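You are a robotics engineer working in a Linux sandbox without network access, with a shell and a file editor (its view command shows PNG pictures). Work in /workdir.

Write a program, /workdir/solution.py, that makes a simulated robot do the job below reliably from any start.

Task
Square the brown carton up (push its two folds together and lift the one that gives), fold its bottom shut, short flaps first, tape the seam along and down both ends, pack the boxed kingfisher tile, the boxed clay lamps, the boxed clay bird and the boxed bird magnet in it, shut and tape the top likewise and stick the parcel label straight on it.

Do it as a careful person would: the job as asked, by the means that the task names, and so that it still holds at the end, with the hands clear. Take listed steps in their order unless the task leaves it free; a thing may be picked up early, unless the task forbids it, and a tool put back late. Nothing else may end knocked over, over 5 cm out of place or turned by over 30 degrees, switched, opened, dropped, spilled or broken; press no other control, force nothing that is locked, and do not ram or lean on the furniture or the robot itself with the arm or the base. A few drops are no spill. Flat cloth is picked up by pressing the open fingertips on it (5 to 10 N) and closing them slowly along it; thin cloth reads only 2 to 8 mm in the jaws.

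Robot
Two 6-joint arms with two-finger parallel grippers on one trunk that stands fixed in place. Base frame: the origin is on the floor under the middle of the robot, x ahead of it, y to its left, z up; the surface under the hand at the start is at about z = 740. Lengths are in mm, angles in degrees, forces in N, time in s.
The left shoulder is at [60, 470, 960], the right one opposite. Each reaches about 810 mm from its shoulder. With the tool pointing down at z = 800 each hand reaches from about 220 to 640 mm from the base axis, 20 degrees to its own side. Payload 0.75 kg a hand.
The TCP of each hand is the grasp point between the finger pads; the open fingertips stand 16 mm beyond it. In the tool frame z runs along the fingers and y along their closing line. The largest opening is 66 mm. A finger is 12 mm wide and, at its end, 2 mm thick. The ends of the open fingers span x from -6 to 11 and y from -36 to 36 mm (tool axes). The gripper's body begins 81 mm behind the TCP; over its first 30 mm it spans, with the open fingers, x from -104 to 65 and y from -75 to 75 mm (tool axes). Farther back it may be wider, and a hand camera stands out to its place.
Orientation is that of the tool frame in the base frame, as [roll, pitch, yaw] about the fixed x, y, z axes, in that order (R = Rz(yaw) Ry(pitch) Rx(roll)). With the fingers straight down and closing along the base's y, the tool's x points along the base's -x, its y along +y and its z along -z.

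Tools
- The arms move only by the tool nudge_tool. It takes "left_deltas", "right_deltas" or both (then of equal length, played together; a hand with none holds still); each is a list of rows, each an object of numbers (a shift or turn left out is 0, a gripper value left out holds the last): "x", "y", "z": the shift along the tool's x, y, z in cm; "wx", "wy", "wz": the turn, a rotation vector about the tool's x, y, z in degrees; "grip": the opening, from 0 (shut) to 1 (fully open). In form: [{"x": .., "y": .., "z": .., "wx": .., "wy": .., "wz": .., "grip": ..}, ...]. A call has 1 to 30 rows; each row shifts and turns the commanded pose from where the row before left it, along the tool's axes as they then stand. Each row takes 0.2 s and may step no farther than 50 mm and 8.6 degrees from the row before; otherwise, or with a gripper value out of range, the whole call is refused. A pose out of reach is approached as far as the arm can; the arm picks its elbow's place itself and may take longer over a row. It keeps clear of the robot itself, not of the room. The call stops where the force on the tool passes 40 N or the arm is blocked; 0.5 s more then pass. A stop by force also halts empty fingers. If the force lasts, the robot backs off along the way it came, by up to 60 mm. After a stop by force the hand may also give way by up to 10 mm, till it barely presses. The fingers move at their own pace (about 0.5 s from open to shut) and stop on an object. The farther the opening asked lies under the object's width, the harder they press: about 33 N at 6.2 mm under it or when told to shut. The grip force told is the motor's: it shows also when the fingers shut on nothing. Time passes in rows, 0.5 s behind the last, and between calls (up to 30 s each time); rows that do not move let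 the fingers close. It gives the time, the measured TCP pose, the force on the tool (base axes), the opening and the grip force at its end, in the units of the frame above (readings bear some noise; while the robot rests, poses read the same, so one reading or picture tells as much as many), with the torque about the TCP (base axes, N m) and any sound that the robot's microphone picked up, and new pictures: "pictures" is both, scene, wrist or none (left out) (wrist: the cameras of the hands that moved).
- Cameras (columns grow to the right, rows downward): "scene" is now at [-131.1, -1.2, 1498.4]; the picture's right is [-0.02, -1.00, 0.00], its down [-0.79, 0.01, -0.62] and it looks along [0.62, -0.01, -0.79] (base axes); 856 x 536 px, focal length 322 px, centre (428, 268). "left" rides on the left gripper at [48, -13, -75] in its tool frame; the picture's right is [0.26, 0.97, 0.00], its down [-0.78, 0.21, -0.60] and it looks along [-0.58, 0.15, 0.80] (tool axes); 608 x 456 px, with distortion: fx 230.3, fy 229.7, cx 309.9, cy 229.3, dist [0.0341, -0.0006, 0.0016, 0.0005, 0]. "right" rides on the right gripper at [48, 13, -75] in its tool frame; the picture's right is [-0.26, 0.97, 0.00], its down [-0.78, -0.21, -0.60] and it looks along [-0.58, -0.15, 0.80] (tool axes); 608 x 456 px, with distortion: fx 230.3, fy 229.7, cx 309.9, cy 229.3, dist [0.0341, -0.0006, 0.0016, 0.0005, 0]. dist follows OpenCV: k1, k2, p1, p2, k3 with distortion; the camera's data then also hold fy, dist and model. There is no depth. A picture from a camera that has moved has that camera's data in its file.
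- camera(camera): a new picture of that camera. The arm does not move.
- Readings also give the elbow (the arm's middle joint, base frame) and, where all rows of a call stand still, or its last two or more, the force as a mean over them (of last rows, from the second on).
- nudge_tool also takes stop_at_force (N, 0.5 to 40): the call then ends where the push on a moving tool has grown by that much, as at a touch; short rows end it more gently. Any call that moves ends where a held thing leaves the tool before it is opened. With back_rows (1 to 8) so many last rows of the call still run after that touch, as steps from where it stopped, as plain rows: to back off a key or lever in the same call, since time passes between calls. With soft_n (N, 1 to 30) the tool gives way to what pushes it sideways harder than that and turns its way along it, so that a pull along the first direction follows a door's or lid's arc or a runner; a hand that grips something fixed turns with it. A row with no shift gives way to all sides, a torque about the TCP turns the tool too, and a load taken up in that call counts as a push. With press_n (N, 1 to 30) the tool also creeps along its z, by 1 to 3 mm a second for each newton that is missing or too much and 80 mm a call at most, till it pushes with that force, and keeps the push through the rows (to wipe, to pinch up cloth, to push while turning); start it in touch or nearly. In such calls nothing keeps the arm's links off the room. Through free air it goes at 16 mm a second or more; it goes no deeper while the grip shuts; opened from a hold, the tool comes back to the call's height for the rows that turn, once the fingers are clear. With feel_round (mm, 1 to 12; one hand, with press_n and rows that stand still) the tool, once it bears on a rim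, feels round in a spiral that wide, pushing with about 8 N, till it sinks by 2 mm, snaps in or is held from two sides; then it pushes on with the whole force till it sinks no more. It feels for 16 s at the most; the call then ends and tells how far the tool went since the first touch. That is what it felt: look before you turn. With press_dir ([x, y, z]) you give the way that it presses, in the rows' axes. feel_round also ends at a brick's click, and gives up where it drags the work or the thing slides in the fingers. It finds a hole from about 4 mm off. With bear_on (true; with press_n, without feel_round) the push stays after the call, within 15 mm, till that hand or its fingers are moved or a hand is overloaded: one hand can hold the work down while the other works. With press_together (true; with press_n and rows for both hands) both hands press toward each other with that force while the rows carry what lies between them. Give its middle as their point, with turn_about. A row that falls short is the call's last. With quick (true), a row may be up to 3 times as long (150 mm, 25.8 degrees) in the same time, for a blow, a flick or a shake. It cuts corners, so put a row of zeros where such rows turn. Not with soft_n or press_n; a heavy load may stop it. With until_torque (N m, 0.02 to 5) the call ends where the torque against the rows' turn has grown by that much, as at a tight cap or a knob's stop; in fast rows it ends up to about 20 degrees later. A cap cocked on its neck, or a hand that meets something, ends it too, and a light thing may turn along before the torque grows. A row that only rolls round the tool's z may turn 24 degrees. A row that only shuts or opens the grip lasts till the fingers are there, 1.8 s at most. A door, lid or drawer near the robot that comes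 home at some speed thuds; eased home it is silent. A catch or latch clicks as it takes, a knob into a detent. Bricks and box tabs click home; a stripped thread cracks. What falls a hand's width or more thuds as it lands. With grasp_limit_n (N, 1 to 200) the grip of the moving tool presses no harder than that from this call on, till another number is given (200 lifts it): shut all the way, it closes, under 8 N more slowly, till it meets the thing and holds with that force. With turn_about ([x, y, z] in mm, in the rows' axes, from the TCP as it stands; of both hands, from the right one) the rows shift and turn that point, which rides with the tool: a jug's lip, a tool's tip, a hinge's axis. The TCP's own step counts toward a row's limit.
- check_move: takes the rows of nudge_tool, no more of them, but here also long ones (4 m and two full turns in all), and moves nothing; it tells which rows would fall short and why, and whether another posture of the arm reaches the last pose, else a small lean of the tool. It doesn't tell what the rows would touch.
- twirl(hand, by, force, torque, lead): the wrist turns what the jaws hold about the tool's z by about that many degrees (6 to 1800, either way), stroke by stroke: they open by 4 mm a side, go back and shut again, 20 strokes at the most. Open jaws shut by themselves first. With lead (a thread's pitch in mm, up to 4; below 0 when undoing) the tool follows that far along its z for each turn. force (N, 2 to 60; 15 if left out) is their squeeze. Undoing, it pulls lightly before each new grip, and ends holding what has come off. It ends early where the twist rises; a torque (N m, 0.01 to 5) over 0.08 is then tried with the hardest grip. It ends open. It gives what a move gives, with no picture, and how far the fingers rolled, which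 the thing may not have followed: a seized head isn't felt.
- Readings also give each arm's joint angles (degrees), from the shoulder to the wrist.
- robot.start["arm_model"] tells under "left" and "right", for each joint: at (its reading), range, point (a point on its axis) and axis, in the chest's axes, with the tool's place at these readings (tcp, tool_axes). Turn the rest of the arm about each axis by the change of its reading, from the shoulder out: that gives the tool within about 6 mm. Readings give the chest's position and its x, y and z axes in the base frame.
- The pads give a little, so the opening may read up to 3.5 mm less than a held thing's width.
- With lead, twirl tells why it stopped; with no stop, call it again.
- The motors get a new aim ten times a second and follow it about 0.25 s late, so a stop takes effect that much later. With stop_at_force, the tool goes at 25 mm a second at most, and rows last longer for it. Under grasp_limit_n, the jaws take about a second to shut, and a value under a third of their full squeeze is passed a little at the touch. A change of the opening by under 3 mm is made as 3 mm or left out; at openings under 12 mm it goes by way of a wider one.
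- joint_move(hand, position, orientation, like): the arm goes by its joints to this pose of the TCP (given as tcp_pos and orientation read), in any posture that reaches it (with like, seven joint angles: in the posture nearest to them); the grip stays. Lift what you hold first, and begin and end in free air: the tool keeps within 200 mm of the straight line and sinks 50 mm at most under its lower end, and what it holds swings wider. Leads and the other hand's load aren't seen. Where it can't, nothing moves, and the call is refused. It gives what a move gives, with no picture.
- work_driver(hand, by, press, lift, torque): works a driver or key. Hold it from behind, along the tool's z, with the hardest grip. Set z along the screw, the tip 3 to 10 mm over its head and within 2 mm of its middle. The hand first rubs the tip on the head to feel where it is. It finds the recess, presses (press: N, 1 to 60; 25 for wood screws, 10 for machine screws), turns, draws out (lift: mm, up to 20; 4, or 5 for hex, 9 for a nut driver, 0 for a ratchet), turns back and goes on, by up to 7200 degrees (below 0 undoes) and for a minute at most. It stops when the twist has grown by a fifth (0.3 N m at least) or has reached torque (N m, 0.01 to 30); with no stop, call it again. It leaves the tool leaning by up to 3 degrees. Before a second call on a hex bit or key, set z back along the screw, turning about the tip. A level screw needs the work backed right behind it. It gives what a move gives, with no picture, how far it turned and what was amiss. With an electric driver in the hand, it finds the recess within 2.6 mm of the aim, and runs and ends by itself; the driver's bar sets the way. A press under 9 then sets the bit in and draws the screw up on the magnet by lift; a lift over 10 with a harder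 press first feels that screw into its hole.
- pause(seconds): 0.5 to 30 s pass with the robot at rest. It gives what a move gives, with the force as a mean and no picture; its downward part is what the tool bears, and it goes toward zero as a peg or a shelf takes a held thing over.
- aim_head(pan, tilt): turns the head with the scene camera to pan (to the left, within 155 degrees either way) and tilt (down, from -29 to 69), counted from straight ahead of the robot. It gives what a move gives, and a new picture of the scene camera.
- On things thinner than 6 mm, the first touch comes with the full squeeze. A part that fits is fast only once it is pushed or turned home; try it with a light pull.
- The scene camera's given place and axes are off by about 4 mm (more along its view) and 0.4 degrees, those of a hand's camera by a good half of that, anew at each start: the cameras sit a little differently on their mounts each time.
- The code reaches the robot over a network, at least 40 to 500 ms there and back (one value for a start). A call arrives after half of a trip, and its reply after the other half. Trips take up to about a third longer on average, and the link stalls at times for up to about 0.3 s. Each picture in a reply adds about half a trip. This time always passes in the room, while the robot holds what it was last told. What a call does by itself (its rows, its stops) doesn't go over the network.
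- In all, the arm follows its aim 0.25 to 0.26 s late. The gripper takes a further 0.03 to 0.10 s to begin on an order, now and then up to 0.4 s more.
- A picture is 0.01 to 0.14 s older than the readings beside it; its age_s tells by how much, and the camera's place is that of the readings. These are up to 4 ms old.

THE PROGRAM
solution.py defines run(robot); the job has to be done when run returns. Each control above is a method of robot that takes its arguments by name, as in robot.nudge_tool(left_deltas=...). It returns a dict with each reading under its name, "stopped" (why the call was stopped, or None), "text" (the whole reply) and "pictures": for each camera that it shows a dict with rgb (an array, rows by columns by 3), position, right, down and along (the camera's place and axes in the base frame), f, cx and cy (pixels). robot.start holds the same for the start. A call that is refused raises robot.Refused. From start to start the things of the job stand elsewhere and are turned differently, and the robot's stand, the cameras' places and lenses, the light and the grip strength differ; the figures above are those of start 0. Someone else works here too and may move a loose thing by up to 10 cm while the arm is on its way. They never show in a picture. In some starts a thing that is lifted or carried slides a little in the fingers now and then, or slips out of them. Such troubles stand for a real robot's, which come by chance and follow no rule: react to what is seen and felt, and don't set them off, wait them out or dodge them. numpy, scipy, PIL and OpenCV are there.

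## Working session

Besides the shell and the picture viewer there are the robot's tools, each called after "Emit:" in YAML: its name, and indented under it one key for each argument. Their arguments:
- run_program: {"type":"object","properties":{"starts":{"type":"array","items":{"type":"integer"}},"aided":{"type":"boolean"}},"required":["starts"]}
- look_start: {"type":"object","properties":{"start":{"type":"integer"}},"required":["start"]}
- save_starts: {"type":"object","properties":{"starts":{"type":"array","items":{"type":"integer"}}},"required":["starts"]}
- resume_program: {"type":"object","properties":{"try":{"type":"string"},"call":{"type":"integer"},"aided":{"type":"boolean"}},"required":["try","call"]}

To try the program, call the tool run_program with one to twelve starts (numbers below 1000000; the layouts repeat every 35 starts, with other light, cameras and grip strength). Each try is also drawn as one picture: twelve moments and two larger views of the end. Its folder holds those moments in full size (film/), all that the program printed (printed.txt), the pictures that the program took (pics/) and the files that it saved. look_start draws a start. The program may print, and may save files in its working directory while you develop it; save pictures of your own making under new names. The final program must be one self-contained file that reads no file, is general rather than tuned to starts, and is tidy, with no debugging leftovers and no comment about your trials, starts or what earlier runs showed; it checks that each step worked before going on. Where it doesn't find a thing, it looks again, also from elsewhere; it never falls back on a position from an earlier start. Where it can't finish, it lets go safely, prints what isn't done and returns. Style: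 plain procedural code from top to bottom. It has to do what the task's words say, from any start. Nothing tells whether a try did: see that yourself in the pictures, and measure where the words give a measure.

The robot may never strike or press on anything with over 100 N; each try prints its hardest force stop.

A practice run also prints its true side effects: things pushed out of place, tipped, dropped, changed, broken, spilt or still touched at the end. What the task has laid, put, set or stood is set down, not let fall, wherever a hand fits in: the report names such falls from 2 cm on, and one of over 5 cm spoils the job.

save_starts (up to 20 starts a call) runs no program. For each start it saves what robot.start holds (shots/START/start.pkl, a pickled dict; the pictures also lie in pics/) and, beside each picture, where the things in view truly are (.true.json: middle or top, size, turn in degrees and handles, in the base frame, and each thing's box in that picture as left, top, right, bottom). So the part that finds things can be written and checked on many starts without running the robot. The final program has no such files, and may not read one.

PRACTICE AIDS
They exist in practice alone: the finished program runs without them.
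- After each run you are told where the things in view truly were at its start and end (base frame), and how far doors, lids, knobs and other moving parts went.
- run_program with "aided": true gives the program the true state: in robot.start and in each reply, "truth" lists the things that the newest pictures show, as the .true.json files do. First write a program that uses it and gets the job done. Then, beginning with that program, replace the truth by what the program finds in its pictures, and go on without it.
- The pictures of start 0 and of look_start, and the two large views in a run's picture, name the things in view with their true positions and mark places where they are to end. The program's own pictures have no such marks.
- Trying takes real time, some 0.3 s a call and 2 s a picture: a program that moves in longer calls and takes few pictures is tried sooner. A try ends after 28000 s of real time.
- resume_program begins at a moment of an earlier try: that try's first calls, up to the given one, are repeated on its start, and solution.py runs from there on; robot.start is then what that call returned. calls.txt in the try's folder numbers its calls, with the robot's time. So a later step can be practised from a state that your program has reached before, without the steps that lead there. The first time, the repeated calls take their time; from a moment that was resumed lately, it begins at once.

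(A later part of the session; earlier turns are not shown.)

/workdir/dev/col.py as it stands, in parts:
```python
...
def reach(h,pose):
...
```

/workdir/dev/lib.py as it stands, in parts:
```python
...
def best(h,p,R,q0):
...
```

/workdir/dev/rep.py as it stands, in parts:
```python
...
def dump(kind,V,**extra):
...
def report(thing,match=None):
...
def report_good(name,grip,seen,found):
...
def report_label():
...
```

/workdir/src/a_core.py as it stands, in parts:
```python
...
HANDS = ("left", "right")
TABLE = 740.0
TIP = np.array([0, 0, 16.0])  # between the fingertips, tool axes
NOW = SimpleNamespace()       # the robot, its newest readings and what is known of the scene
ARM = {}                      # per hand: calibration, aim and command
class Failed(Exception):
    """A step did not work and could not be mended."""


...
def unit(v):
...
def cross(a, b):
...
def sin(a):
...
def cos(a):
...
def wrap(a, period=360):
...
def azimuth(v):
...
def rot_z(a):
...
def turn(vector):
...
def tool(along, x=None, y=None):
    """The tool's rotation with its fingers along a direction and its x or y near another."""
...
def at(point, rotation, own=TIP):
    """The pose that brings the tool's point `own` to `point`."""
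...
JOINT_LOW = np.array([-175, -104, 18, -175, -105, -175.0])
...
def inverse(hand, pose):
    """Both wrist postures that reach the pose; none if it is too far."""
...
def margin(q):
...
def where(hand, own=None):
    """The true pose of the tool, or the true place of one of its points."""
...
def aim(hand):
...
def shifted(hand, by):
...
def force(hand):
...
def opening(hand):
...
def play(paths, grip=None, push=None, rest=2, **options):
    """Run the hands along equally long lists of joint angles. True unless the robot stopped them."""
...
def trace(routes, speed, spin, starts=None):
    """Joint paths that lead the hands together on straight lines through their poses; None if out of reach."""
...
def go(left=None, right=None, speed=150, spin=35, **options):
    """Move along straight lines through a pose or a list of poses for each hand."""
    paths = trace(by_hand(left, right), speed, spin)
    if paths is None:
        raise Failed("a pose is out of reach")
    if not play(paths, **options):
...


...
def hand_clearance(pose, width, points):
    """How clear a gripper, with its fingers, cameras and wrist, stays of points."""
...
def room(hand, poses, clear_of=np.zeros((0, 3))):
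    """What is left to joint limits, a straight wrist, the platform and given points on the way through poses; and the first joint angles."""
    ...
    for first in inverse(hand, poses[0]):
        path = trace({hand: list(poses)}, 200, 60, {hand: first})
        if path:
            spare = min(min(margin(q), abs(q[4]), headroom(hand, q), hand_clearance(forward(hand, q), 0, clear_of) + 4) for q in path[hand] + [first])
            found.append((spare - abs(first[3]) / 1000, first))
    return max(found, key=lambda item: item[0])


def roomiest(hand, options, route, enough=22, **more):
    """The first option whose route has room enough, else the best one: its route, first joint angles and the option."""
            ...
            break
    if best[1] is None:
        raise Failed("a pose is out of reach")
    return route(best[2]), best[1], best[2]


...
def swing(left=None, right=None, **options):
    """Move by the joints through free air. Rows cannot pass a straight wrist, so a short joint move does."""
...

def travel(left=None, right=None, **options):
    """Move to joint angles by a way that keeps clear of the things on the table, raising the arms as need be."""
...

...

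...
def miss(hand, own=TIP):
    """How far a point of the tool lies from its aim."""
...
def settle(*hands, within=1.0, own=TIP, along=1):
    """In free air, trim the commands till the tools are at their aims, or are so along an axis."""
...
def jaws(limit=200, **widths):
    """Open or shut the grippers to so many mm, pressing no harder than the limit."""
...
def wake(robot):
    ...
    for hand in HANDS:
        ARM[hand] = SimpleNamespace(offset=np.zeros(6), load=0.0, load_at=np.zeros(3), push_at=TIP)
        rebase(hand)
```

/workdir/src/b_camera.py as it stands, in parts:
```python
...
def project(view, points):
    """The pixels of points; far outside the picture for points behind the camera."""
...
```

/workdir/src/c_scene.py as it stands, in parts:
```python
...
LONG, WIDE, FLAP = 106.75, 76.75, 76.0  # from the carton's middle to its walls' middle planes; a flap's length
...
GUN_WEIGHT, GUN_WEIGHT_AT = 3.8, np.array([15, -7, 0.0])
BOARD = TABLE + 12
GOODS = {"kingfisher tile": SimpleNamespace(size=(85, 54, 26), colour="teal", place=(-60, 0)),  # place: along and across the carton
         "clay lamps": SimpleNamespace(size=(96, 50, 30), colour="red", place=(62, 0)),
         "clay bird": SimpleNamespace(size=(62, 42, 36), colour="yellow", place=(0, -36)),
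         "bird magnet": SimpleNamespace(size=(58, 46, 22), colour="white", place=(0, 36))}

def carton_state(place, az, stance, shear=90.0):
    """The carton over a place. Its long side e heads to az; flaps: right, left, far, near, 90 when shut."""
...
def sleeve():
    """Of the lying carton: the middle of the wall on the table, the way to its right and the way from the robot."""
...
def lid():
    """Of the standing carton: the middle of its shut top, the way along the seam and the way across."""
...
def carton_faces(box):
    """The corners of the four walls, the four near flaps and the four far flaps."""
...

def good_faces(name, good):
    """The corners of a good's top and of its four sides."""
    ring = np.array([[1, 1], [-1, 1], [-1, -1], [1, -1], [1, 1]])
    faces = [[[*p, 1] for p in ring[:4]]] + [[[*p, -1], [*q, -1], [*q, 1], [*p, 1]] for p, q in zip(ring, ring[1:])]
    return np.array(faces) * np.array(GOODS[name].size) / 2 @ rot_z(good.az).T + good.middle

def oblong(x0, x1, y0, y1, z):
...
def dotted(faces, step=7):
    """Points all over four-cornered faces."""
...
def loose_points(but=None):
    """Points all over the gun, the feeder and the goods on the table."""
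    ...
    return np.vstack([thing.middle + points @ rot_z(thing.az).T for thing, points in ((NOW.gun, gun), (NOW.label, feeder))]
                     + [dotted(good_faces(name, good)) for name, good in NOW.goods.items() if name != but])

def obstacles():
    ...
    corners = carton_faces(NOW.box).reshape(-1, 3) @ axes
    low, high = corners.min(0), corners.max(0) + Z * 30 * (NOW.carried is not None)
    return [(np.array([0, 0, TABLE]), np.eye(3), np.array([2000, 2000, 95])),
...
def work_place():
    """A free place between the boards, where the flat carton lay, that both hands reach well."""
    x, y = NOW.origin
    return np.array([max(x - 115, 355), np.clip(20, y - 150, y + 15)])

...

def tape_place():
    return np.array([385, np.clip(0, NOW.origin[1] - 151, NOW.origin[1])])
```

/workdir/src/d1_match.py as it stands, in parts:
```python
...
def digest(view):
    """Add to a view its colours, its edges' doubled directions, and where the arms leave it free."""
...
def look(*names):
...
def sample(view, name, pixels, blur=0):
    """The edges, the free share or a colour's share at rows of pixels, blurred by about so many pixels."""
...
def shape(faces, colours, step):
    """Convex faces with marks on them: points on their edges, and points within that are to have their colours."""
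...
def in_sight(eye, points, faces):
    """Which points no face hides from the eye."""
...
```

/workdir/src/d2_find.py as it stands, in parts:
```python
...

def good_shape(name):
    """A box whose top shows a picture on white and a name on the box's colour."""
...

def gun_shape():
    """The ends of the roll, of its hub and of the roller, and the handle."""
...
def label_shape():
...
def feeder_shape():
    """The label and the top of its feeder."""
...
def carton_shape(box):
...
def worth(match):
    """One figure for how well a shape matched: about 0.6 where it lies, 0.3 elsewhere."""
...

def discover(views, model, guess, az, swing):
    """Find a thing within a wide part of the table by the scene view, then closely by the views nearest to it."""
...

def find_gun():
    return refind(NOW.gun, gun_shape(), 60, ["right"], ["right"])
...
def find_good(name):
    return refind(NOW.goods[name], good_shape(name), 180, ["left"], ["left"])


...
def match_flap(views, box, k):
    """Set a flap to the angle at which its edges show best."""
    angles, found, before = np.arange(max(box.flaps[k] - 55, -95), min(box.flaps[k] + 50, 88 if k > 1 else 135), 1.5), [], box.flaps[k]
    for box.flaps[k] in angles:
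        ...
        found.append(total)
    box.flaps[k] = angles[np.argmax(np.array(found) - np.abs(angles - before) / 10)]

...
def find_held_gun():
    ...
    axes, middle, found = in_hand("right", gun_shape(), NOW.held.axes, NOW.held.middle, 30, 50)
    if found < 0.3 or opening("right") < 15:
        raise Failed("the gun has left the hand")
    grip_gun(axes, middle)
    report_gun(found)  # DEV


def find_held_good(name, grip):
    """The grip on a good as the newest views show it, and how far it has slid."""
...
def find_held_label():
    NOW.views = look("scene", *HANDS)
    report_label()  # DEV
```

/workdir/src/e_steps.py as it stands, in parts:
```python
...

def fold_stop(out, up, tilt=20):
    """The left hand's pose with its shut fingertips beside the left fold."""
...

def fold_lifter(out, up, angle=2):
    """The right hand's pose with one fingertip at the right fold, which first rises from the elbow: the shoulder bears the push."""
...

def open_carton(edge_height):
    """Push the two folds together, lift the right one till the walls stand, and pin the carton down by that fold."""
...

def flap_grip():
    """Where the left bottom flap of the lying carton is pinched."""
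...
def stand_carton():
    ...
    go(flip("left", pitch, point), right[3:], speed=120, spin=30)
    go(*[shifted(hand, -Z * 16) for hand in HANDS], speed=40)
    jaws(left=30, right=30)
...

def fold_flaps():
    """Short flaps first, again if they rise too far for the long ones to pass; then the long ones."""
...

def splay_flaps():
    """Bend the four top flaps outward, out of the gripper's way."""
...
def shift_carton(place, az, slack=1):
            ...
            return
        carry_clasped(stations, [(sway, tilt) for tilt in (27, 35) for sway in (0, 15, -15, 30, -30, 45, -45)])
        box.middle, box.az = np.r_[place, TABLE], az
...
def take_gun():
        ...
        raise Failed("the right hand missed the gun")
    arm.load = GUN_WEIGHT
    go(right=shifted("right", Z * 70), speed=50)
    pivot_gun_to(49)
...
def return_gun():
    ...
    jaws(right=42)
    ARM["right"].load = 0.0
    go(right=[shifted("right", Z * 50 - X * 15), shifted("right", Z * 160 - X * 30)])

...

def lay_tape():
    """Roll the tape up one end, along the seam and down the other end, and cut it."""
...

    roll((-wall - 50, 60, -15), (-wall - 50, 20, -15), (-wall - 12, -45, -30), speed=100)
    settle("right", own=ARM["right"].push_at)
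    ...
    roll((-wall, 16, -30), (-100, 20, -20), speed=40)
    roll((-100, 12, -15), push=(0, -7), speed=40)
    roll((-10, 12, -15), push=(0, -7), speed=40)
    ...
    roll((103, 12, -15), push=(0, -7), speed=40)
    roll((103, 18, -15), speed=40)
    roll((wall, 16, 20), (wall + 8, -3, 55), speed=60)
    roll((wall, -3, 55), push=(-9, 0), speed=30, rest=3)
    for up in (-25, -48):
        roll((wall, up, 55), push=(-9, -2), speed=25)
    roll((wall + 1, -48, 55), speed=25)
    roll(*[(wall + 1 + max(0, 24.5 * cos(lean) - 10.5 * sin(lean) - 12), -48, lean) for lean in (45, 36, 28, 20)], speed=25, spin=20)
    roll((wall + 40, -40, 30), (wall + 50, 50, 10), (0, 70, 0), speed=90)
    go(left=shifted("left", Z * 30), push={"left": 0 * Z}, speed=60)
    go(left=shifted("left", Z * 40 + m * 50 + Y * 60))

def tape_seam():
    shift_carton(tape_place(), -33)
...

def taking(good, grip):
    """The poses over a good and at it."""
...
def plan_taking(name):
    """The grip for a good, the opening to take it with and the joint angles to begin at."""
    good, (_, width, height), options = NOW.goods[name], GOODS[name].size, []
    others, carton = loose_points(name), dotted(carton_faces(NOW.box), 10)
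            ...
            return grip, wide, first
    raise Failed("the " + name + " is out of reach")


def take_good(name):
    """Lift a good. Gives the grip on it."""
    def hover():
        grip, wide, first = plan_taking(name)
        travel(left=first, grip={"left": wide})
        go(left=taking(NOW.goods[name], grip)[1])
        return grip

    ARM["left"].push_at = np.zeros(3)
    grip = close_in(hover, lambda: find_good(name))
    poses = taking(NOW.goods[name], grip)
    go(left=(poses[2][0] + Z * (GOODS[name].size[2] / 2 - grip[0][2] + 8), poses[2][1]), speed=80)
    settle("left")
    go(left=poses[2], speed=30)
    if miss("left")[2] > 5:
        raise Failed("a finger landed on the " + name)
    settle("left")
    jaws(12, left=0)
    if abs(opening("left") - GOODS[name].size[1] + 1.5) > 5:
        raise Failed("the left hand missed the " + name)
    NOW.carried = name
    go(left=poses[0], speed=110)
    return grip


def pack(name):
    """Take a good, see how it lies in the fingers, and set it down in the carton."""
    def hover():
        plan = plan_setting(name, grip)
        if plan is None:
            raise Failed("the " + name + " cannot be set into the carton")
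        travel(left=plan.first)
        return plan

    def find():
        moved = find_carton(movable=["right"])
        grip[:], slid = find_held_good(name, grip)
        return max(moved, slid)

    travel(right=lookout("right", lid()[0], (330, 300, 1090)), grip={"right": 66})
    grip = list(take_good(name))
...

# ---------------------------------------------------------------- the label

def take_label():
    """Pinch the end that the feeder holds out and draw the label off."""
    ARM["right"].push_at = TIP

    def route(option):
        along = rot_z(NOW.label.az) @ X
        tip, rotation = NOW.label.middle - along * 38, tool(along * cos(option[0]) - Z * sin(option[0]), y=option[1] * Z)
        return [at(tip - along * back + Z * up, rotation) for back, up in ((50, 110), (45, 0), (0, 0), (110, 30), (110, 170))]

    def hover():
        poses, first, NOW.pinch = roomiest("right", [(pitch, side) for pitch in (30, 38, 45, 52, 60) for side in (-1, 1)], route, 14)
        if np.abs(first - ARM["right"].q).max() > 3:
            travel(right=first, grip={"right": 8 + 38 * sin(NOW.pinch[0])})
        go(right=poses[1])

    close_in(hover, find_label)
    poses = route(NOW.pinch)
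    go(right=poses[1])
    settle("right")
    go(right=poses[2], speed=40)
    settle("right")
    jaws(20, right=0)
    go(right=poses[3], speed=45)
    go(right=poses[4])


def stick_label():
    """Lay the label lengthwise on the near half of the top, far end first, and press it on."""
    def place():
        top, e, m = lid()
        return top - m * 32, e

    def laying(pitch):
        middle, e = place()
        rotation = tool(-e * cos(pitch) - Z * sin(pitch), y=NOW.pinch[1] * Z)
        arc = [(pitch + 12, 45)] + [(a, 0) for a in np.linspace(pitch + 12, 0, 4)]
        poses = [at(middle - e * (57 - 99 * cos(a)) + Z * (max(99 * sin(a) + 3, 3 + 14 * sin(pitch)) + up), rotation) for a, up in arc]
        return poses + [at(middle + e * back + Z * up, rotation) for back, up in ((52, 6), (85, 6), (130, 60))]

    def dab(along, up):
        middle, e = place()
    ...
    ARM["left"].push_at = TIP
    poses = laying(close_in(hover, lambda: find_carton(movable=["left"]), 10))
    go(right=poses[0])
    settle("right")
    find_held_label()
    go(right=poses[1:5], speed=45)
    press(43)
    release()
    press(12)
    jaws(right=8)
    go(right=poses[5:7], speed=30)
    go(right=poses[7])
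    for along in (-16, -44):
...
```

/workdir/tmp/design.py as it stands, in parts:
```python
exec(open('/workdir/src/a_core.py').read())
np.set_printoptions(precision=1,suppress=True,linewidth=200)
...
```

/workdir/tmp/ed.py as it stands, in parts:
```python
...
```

```bash
cd /workdir && cp -r src tmp/src_072 && cat > tmp/e1.py <<'E'
from ed import *
sub('src/a_core.py',[
('''    """A step did not work and could not be mended."""
''','''    """A step did not work."""


class OutOfReach(Failed):
    """An arm cannot follow a route."""
'''),
('''    if paths is None:
        raise Failed("a pose is out of reach")''','''    if paths is None:
        raise OutOfReach("a pose is out of reach")'''),
('''    if best[1] is None:
        raise Failed("a pose is out of reach")''','''    if best[1] is None:
        raise OutOfReach("a pose is out of reach")'''),
('''        path = trace({hand: list(poses)}, 200, 60, {hand: first})
        if path:
''','''        path = trace({hand: list(poses)}, 200, 60, {hand: first})
        if path and min(abs(q[4]) for q in path[hand]) < 14:
            path = trace({hand: list(poses)}, 40, 15, {hand: first})
        if path:
'''),
('''def travel(left=None''','''def rise(*hands, by=80):
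    """Stop pushing and draw hands up and back along their fingers, or raise the arms where that is out of reach."""
    for hand in hands:
        ARM[hand].push = ARM[hand].push * 0
        try:
            go(**{hand: shifted(hand, (Z - aim(hand)[1][:, 2] / 2) * by)}, speed=80)
        except Failed:
            play({hand: list(np.linspace(ARM[hand].q, np.maximum(ARM[hand].q - np.eye(6)[1] * by / 7, JOINT_LOW), 7))})


def travel(left=None'''),
('''load=0.0, load_at=np.zeros(3), push_at=TIP)''','''holds=None, load=0.0, load_at=np.zeros(3), push_at=TIP)'''),
])
sub('src/c_scene.py',[
('''def good_faces(name, good):
    """The corners of a good's top and of its four sides."""''','''def good_state(name, place, az, way=0):
    """A good resting at a place on its bottom, top, side or end, with its sizes as it lies."""
    length, width, height = GOODS[name].size
    size = np.array([(length, width, height), (length, width, height), (length, height, width), (width, height, length)][way], float)
    return SimpleNamespace(middle=place + Z * size[2] / 2, az=az, way=way, size=size, colour=GOODS[name].colour)


def good_faces(good):
    """The corners of a good's top and of its four sides."""'''),
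('np.array(faces) * np.array(GOODS[name].size) / 2 @','np.array(faces) * good.size / 2 @'),
('dotted(good_faces(name, good)) for','dotted(good_faces(good)) for'),
('Z * 30 * (NOW.carried is not None)','Z * 30 * (ARM["left"].holds is not None)'),
('np.clip(20, y - 150, y + 15)','np.clip(20, y - 150, y + 8)'),
('np.clip(0, NOW.origin[1] - 151, NOW.origin[1])','np.clip(0, NOW.origin[1] - 139, NOW.origin[1] - 8)'),
('''def tape_place():
''','''def tape_place():
    """Where the carton, turned aslant, stands clear of both boards."""
'''),
('place=(0, -36)','place=(0, -35)'),('place=(0, 36)','place=(0, 35)'),
])
f='src/d2_find.py'
sub(f,[
(between(f,'def good_shape','def gun_shape'),'''def good_shape(good):
    """A coloured box whose top shows a picture on white and a name on the box's colour."""
    faces, (length, width, height) = list((good_faces(good) - good.middle) @ rot_z(good.az)), good.size / 2
    if good.way:
        return shape(faces, good.colour, 4)
    tops = [oblong(-length, -0.08 * length, -width, width, height), oblong(-0.08 * length, length, -width, width, height)]
    return shape(tops + faces[1:], ["white"] + [good.colour] * 5, 4)


'''),
(between(f,'def discover','def find_gun'),'''def discover(views, thing, model, swing):
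    """Find a thing within a wide part of the table by the scene view, then closely by the views nearest to it."""
    pose, _ = fit(views[-1:], model, pose_of(thing), 240, swing)
    near = [view for view in views[:-1] if np.all(np.abs(project(view, pose[0]) - view.middle) < view.middle - 40)]
    match = fit(sorted(near, key=lambda view: np.linalg.norm(view.eye - pose[0]))[:6] + views[-1:], model, pose, 8, 6)
    report(thing, match)  # DEV
    if worth(match) > 0.4:
        note(thing, match[0])
    else:
        refind(thing, model, swing, (), HANDS)


def find_all(views):
    """The carton lies ahead, the goods to its left, the gun and the label to its right."""
    views = [digest(view) for view in views]
    NOW.origin, NOW.box = np.array([450, 100]), carton_state([450, 100], -90, "sleeve", 2)
    discover(views, NOW.box, carton_shape(NOW.box), 30)
    x, y = NOW.origin = NOW.box.middle[:2]
    NOW.gun = SimpleNamespace(middle=np.array([x, y - 350, BOARD + 29]), az=0)
    NOW.label = SimpleNamespace(middle=np.array([x, y - 480, BOARD + 75]), az=0)
    NOW.goods = {name: good_state(name, np.array([x, y + 290, BOARD]), 0) for name in GOODS}
    discover(views, NOW.gun, gun_shape(), 45)
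    discover(views, NOW.label, feeder_shape(), 45)
    for good in NOW.goods.values():
        discover(views, good, good_shape(good), 180)


'''),
('''    return refind(NOW.goods[name], good_shape(name), 180, ["left"], ["left"])
''','''    return refind(NOW.goods[name], good_shape(NOW.goods[name]), 180, ["left"], ["left"])


def in_carton(point):
    return NOW.box.stance == "upright" and np.all(np.abs((point - NOW.box.middle) @ rot_z(NOW.box.az))[:2] < (LONG, WIDE))


def find_fallen(name, near):
    """Find a good that has slipped or tipped: where it lies, on which of its faces, and on the table or a board."""
    for number in range(3):
        NOW.views, options = look_from_aside(HANDS, np.r_[near[:2], TABLE], number), []
        for way, level in itertools.product(range(4), (TABLE + 3, BOARD)):
            good = good_state(name, np.r_[near[:2], level], 0, way)
            options.append((fit(NOW.views, good_shape(good), pose_of(good), 110 + 70 * number, 90 if way else 180), good))
        others = [other for key, other in {**NOW.packed, **NOW.goods}.items() if key != name] + [NOW.label]
        free = [(match, good) for match, good in options if all(np.linalg.norm((match[0][0] - other.middle)[:2]) > 30 for other in others)]
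        match, good = max(free or options, key=lambda option: worth(option[0]))
        report(good, match)  # DEV
        if worth(match) > 0.42 and match[1][0] > 0.25:
            note(good, match[0])
            NOW.goods[name] = good
            return
    raise Failed("the " + name + " was not found")
'''),
('''    angles, found, before = np.arange(max(box.flaps[k] - 55, -95), min(box.flaps[k] + 50, 88 if k > 1 else 135), 1.5), [], box.flaps[k]''',
 '''    angles, found, before = np.arange(-105, 88 if k > 1 else 135, 1.5), [], box.flaps[k]'''),
('np.abs(angles - before) / 10)]','np.minimum(np.abs(angles - before) / 8, 7))]'),
('''    if found < 0.3 or opening("right") < 15:
        raise Failed("the gun has left the hand")
    grip_gun(axes, middle)
''','''    if opening("right") < 15:
        raise Failed("the gun has left the hand")
    if found > 0.35:
        grip_gun(axes, middle)
'''),
(between(f,'def find_held_good','    report_label()  # DEV')+'    report_label()  # DEV','''def holds_good(name):
    return abs(opening("left") - NOW.goods[name].size[1] + 1.5) < 5


def find_held_good(name):
    """Note the grip on a good as the newest views show it. Tells how far it has slid."""
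    good = NOW.goods[name]
    if not holds_good(name):
        raise Failed("the " + name + " has left the hand")
    axes, middle, found = in_hand("left", good_shape(good), good.grip[1].T, TIP - good.grip[1].T @ good.grip[0], 20, 30)
    before, seen = good.grip, (axes.T @ (TIP - middle), axes.T)
    report_good(name, before, seen, found)  # DEV
    good.grip = seen if found > 0.35 else before
    return np.linalg.norm(good.grip[0] - before[0])


def find_packed(name):
    """See that a good lies where it was set down, else find where it has got to."""
    good, NOW.views = NOW.goods[name], look("scene", "left")
    match = fit(NOW.views[1:], good_shape(good), pose_of(good), 25, 25)
    report(good, match)  # DEV
    if worth(match) > 0.42:
        note(good, match[0])
    else:
        find_fallen(name, lid()[0])


def taped_share():
    """The shares of the left end, the seam and the right end that show tape: it is more orange than the card beside it."""
    (top, e, m), edge, faces = lid(), LONG + 1.75, carton_faces(NOW.box)
    along = np.r_[np.linspace(-34, -10, 5) - edge, np.linspace(-96, 96, 17), np.linspace(10, 34, 5) + edge]
    middles = top + np.outer(np.clip(along, -edge, edge), e) - np.outer(np.maximum(np.abs(along) - edge, 0), Z)
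    normals = np.where(np.abs(along)[:, None] > edge, np.outer(np.sign(along), e), Z)
    points, taped = middles[:, None] + np.outer([-55, -45, -12, -6, 6, 12, 45, 55], m), np.zeros(len(along), bool)
    for view in NOW.views:
        pixels, sight = project(view, points), view.eye - middles
        light = np.log(cv2.GaussianBlur(view.rgb, (0, 0), 0.8).astype(np.float32) + 10)
        view.layers["tint", 0] = light[..., 0] - light[..., 2]
        tint = sample(view, "tint", pixels)
        shown = (sample(view, "free", pixels).min(1) > 0.9) & ((sight * normals).sum(1) > 0.15 * np.linalg.norm(sight, axis=1))
        taped |= shown & in_sight(view.eye, middles, faces) & (tint[:, 2:6].min(1) - np.median(tint[:, [0, 1, 6, 7]], axis=1) > 0.3)
    return np.array([taped[:5].mean(), taped[5:-5].mean(), taped[-5:].mean()])


def is_taped():
    """Look, from elsewhere too, for tape along the whole seam and down both ends."""
    shares = np.zeros(3)
    for number in range(2):
        NOW.views = look_from_aside(HANDS, lid()[0] - Z * 20, number)
        note(NOW.box, fit(NOW.views, carton_shape(NOW.box), pose_of(NOW.box), 8, 5)[0])
        shares = np.maximum(shares, taped_share())
        log("tape", shares * 100);dump("tape", NOW.views)  # DEV
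        if shares.min() > 0.79 and shares[1] > 0.9:
            return True
    return False


def find_held_label():
    """How far the label in the right hand is turned to the side and set off to the side, seen from above."""
    NOW.views, (p, rotation), matches = look("scene", "left"), where("right"), []
    across = unit(cross(rotation[:, 2], Z))
    for droop in (4, 13, 22, 31):
        along = turn(across * -droop) @ rotation[:, 2]
        axes = np.column_stack([along, -across, cross(along, -across)])
        matches.append(fit(NOW.views, label_shape(), (p + rotation @ TIP + along * 38, axes), 16, 14, axes))
    (middle, axes), _ = match = max(matches, key=worth)
    report_label(match, across, middle - p)  # DEV
    if worth(match) < 0.3:
        raise Failed("the label is not in the hand")
    return np.degrees(np.arcsin(axes[:, 0] @ across)), (middle - p) @ across


def label_is_straight():
    """Look for the label on the carton's top."""
    top, e, m = lid()
    NOW.views = look_from_aside(HANDS, top)
    note(NOW.box, fit(NOW.views, carton_shape(NOW.box), pose_of(NOW.box), 20, 10)[0])
    match = fit(NOW.views, label_shape(), (lid()[0] - m * 32, rot_z(NOW.box.az)), 35, 25)
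    log("label on top w %.2f" % worth(match), (match[0][0] - lid()[0]) @ rot_z(NOW.box.az), wrap(azimuth(match[0][1][:, 0]) - NOW.box.az));dump("end", NOW.views)  # DEV
    return worth(match) > 0.4 and abs(wrap(azimuth(match[0][1][:, 0]) - NOW.box.az)) < 6'''),
])
f='src/e_steps.py'
sub(f,[
(between(f,'def fold_stop','def fold_lifter'),'''def fold_stop(out, up, tilt=20, across=-35):
    """The left hand's pose with its shut fingertips beside the left fold."""
    c, e, n = sleeve()
    return at(c - e * (105 + out) + n * across + Z * up, tool(e * sin(tilt) - Z * cos(tilt), x=e), CORNER)


'''),
(between(f,'def open_carton','def flap_grip'),'''def hover_at_folds():
    """Bring the hands over the folds. Gives the left one's tilt and place along its fold, chosen clear of the goods."""
    for hand in HANDS * 2:
        if swivel_needed(hand, 3):
            swivel_flat(hand)
    things, options = loose_points(), [(tilt, across) for across in (-35, -10, 15, 40) for tilt in (20, 11)]
    choice = max(options, key=lambda option: min(hand_clearance(fold_stop(6, 4, *option), 0, things), 5))
    high, low = (fold_stop(8, 150, *choice), fold_lifter(8, 150)), (fold_stop(-10, 60, *choice), fold_lifter(6, 75))
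    travel(*[roomiest(hand, [0], lambda _: [a, b])[1] for hand, a, b in zip(HANDS, high, low)], grip={"left": 0, "right": 66})
    go(*low)
    return choice


def open_carton(edge_height):
    """Push the two folds together, lift the right one till the walls stand, and pin the carton down by that fold."""
    def stop(out, up=0, angle=0):
        return fold_stop(out, floor + up, np.interp(angle, [45, 70], [tilt, 28]), across)

    def span():
        return np.linalg.norm(where("right", EDGE) - where("left", CORNER))

    def raise_wall(angle, push, **options):
        go(stop(0.5, 0, angle), fold_lifter(0.5, asked, angle), speed=np.interp(angle, [2, 25], [20, 50]),
           push={"left": e * push - min(push, 5) * Z, "right": -(e * cos(angle) + Z * sin(angle)) * push}, **options)

    tilt, across = close_in(hover_at_folds, find_flat)
    ARM["left"].push_at, ARM["right"].push_at = CORNER, EDGE
    (_, e, _), floor = sleeve(), 12 * sin(tilt)

    # Feel for the table with both hands.
    go([stop(-10, 17), stop(6, 15)], fold_lifter(7, 18), speed=80, rest=0)
    go(stop(6, -6), fold_lifter(6, -5), speed=25, rest=3)
    felt, table = where("left", CORNER)[2] - TABLE, where("right", EDGE)[2] - TABLE - 0.8
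    log("table %.1f %.1f" % (felt - floor, table), tilt, across, force("left")[2], force("right")[2])  # DEV
    if max(felt - floor, table) > 6.5:
        raise Failed("the fingertips did not get down beside the folds")
    floor, asked = felt, table + edge_height
    go(stop(6), fold_lifter(8, asked + 4), speed=30, rest=0)
    go(left=stop(-2), speed=20, push={"left": -2 * Z})
    NOW.box.middle = NOW.box.middle + e * max(0, (where("left", CORNER) - NOW.box.middle) @ e + 107)

    # The right fingertip has to meet the fold's edge: lower it lifts the whole carton, higher it slips over.
    for _ in range(5):
        go(stop(1), fold_lifter(6, asked + 4), push={"left": -2 * Z, "right": 0 * Z}, speed=30, rest=1)
        for push in (3, 8):
            raise_wall(2, push)
            wrong = where("right", EDGE)[2] - TABLE - table - edge_height
            if abs(wrong) > 2:
                break
        log("edge off %.1f s%.1f" % (wrong, span()))  # DEV
        if abs(wrong) < 1.2:
            break
        asked -= 0.7 * np.clip(wrong, -3, 3)
    for push in (16, 22, 26):
        if span() < 353:
            raise Failed("a fingertip slipped over its fold")
        raise_wall(2, push)
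        if (force("right") - force("left")) @ e > 52:
            break

    flat = span()
    for angle, share in ((5, 1), (8, 0.9), (11, 0.8), (16, 0.7), (25, 0.55)):
        raise_wall(angle, push * share)
    log("span %.1f -> %.1f push %d" % (flat, span(), push))  # DEV
    if not 2.2 < flat - span() < 16:
        for angle in (16, 8, 2):
            raise_wall(angle, 6)
        raise Failed("the fold did not give")
    for angle, push in ((35, 8), (50, 5), (65, 4), (77, 5), (85, 11)):
        raise_wall(angle, push)
    go(stop(14, 14, 90), fold_lifter(0.5, asked, 89), push={"left": 0 * Z, "right": -e * 1.5 - Z * 11}, speed=30)
    go(left=[stop(30, 46, 90), stop(60, 156, 90)], speed=100)
    NOW.box.shear = 90


'''),
('go(*[shifted(hand, -Z * 16) for hand in HANDS], speed=40)','go(*[[shifted(hand, -Z * 12), shifted(hand, X * 16 - Z * 14)] for hand in HANDS], speed=40)'),
(between(f,'def fold_flaps','def splay_flaps'),'''def within_reach(step, *arguments):
    """Do a step where the carton stands or, if the hands can't, at the work place."""
    try:
        step(*arguments)
    except OutOfReach:
        shift_carton(work_place(), -90, 0.5)
        step(*arguments)


def fold_flaps():
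    """Short flaps first, again if they rise too far for the long ones to pass; then the long ones."""
    for farthest, seconds in ((152, 12), (156, 20), (160, 28)):
        if min(NOW.box.flaps[:2]) < 82 and max(NOW.box.flaps[2:]) < 25:
            within_reach(fold_short_flaps, farthest, seconds)
    if min(NOW.box.flaps[:2]) < 75:
        raise Failed("the short flaps would not stay folded")
    for seconds in (10, 20, 28):
        if min(NOW.box.flaps[2:]) < 40:
            within_reach(fold_long_flaps, seconds)
    if min(NOW.box.flaps[2:]) < 35:
        raise Failed("the long flaps would not stay folded")


'''),
('''        carry_clasped(stations, [(sway, tilt) for tilt in (27, 35) for sway''','''        if min(box.flaps[:2]) < -20:
            raise Failed("the open carton cannot be clasped")
        tilts = (27, 35) if min(box.flaps[:2]) > 60 else (42, 48, 37)
        carry_clasped(stations, [(sway, tilt) for tilt in tilts for sway'''),
# gun
('''    arm.load = GUN_WEIGHT
''','''    arm.holds, arm.load = "gun", GUN_WEIGHT
'''),
('''    ARM["right"].load = 0.0
''','''    ARM["right"].holds, ARM["right"].load = None, 0.0
'''),
(between(f,'    roll((-wall - 50, 60, -15)','    roll((-100, 12, -15), push'),'''    roll((-wall - 50, 60, -15), (-wall - 50, 20, -15), (-wall - 12, -45, LEAN1), speed=100)
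    settle("right", own=ARM["right"].push_at)
    for push in (6, 13):
        roll((-wall, -45, LEAN1), push=(push, 0), speed=30, rest=3)
    for up in (-24, -2):
        roll((-wall, up, LEAN1), push=(11, 2), speed=25)
    roll((-wall - 2, 0, LEAN1), speed=25)
    roll((-wall, 22, -30), (-100, 24, -20), speed=40)
'''),
(between(f,'    roll((103, 18, -15)','    roll((wall + 40, -40, 30)'),'''    roll((103, 18, -15), speed=40)
    roll((wall, 16, 20), (wall + 8, 0, LEAN2), speed=60)
    for push in (7, 12):
        roll((wall, 0, LEAN2), push=(-push, 0), speed=30, rest=3)
    for up in (-22, -44):
        roll((wall, up, LEAN2), push=(-12, -2), speed=25)
    roll((wall + 1, -48, LEAN2), speed=25)
    roll(*[(wall + 1 + max(0, 24.5 * cos(lean) - 10.5 * sin(lean) - 12), -48, lean) for lean in (45, 36, 28, 20)], speed=25, spin=20)
'''),
('def lay_tape():','LEAN1, LEAN2 = -38, 64\n\n\ndef lay_tape():'),
(between(f,'def tape_seam','def taking'),'''def tape_seam(place):
    """Tape the folded flaps, put the gun back, turn the carton square at a place, and look the tape over."""
    shift_carton(tape_place(), -33)
    hold_flaps()
    take_gun()
    find_carton(movable=())
    lay_tape()
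    return_gun()
    find_carton()
    shift_carton(place, -90)
    if not is_taped():
        raise Failed("the tape does not cover the seam and both ends")


# ---------------------------------------------------------------- the goods

def plan_setting(name, grip):
    """How to set a good into the carton with a grip (fingertips and tool axes, in the good's axes); None if out of reach."""
    size, (along, across), (top, e, m) = NOW.goods[name].size, GOODS[name].place, lid()
    walls, floor, options = dotted(carton_faces(NOW.box)), np.r_[(top + e * along + m * across)[:2], TABLE + (7 if along else 3.5)], []
    for flip, roll, pitch in itertools.product((90, -90), (0, 7, 13), (0, 8, -8, 16, -16)):
        axes = turn(m * -roll * np.sign(along)) @ turn(e * pitch) @ rot_z(NOW.box.az + flip)
        rest = at(floor + Z * (2 + np.abs(axes[2]) @ size / 2) + axes @ grip[0], axes @ grip[1])
        options.append((min(hand_clearance(rest, size[1] + 7, walls), 6) - (roll + abs(pitch)) / 8, rest, flip))
    inward = -unit(e * along + m * across)
    for _, rest, flip in sorted(options, key=lambda item: -item[0])[:12]:
        poses = [(rest[0] + Z * up + inward * off, rest[1]) for up, off in ((170, 28), (55, 12), (0, 0))]
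        spare, first = room("left", poses)
        if spare > 6:
            return SimpleNamespace(poses=poses, first=first, middle=floor + Z * size[2] / 2, az=NOW.box.az + flip)
    return None


'''),
('good, (_, width, height), options = NOW.goods[name], GOODS[name].size, []','good, (_, width, height), options = NOW.goods[name], NOW.goods[name].size, []'),
('raise Failed("the " + name + " is out of reach")','raise OutOfReach("the " + name + " is out of reach")'),
(between(f,'def take_good','# ---------------------------------------------------------------- the label'),'''def take_good(name):
    """Lift a good, and note the grip on it."""
    def hover():
        grip, wide, first = plan_taking(name)
        travel(left=first, grip={"left": wide})
        go(left=taking(good, grip)[1])
        return grip

    good, ARM["left"].push_at = NOW.goods[name], np.zeros(3)
    good.grip = close_in(hover, lambda: find_good(name))
    poses = taking(good, good.grip)
    go(left=(poses[2][0] + Z * (good.size[2] / 2 - good.grip[0][2] + 8), poses[2][1]), speed=80)
    settle("left")
    go(left=poses[2], speed=30)
    if miss("left")[2] > 5:
        raise Failed("a finger landed on the " + name)
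    settle("left")
    jaws(12, left=0)
    if not holds_good(name):
        raise Failed("the left hand missed the " + name)
    ARM["left"].holds = name
    go(left=poses[0], speed=110)


def set_good(name):
    """See how a good lies in the fingers, and set it down in the carton."""
    def hover():
        plan = plan_setting(name, good.grip)
        if plan is None:
            raise OutOfReach("the " + name + " cannot be set into the carton")
        travel(left=plan.first)
        return plan

    good = NOW.goods[name]
    close_in(hover, lambda: max(find_carton(movable=["right"]), find_held_good(name)), 12)
    plan = hover()
    go(left=plan.poses[1], speed=100)
    settle("left")
    go(left=plan.poses[2], speed=40)
    jaws(left=good.size[1] + 7)
    ARM["left"].holds, good.middle, good.az = None, plan.middle, plan.az
    go(left=plan.poses[1::-1], speed=100)
    find_packed(name)


def pack(name):
    """Bring a good into the carton from wherever it is."""
    if ARM["left"].holds is None and not in_carton(NOW.goods[name].middle):
        travel(right=lookout("right", lid()[0], (330, 300, 1090)), grip={"right": 66})
        take_good(name)
    if ARM["left"].holds:
        set_good(name)
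    if not in_carton(NOW.goods[name].middle):
        raise Failed("the " + name + " is not in the carton")
    NOW.packed[name] = NOW.goods.pop(name)


'''),
(between(f,'def take_label','    def dab('),'''def take_label():
    """Pinch the end that the feeder holds out and draw the label off."""
    def pose(option, back, up):
        along = rot_z(NOW.label.az) @ X
        return at(NOW.label.middle - along * (38 + back) + Z * up, tool(along * cos(option[0]) - Z * sin(option[0]), y=option[1] * Z))

    def route(option):
        return [pose(option, *place) for place in ((45, 35), (45, 0), (0, 0), (110, 30))]

    def hover():
        poses, first, NOW.pinch = roomiest("right", [(pitch, side) for pitch in (30, 38, 45, 52, 60, 24) for side in (-1, 1)], route, 14)
        travel(right=first, grip={"right": 8 + 38 * sin(NOW.pinch[0])})
        go(right=poses[1])

    ARM["right"].push_at = TIP
    close_in(hover, find_label)
    poses = route(NOW.pinch)
    go(right=poses[1])
    settle("right")
    go(right=poses[2], speed=40)
    settle("right")
    jaws(20, right=0)
    ARM["right"].holds = "label"
    go(right=poses[3], speed=45)
    swing(right=min(inverse("right", pose(NOW.pinch, 110, 170)), key=lambda q: np.abs(q - ARM["right"].q).sum() + 999 * (margin(q) < 0)))


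def stick_label():
    """Lay the label lengthwise on the near half of the top, far end first, and press it on."""
    def place():
        top, e, m = lid()
        return top - m * 32, e

    def laying(pitch, twist=0, aside=0):
        middle, e = place()
        e = rot_z(twist) @ e
        middle, rotation = middle - cross(Z, e) * aside, tool(-e * cos(pitch) - Z * sin(pitch), y=NOW.pinch[1] * Z)
        arc = [(pitch + 12, 45)] + [(a, 0) for a in np.linspace(pitch + 12, 0, 4)]
        poses = [at(middle - e * (57 - 99 * cos(a)) + Z * (max(99 * sin(a) + 3, 3 + 14 * sin(pitch)) + up), rotation) for a, up in arc]
        return poses + [at(middle + e * back + Z * up, rotation) for back, up in ((52, 6), (85, 6), (130, 60))]

'''),
('''    poses = laying(close_in(hover, lambda: find_carton(movable=["left"]), 10))
    go(right=poses[0])
    settle("right")
    find_held_label()
    go(right=poses[1:5], speed=45)
''','''    pitch = close_in(hover, lambda: find_carton(movable=["left"]), 10)
    poses = laying(pitch, *find_held_label())
    go(right=poses[0])
    settle("right")
    go(right=poses[1:5], speed=45)
'''),
('''    jaws(right=8)
''','''    jaws(right=8)
    ARM["right"].holds = None
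'''),
])
E
cd tmp && python e1.py && cd .. && grep -n "carried\|GOODS\[name\].size" src/*.py dev/*.py | cut -c1-140
```

```text
src/c_scene.py:52:    length, width, height = GOODS[name].size
dev/h.py:27:    wake(robot);NOW.n=0;NOW.carried=None;NOW.T={t['name']:dict(t,n=0) for t in robot.start.get('truth',[]) or []}
```

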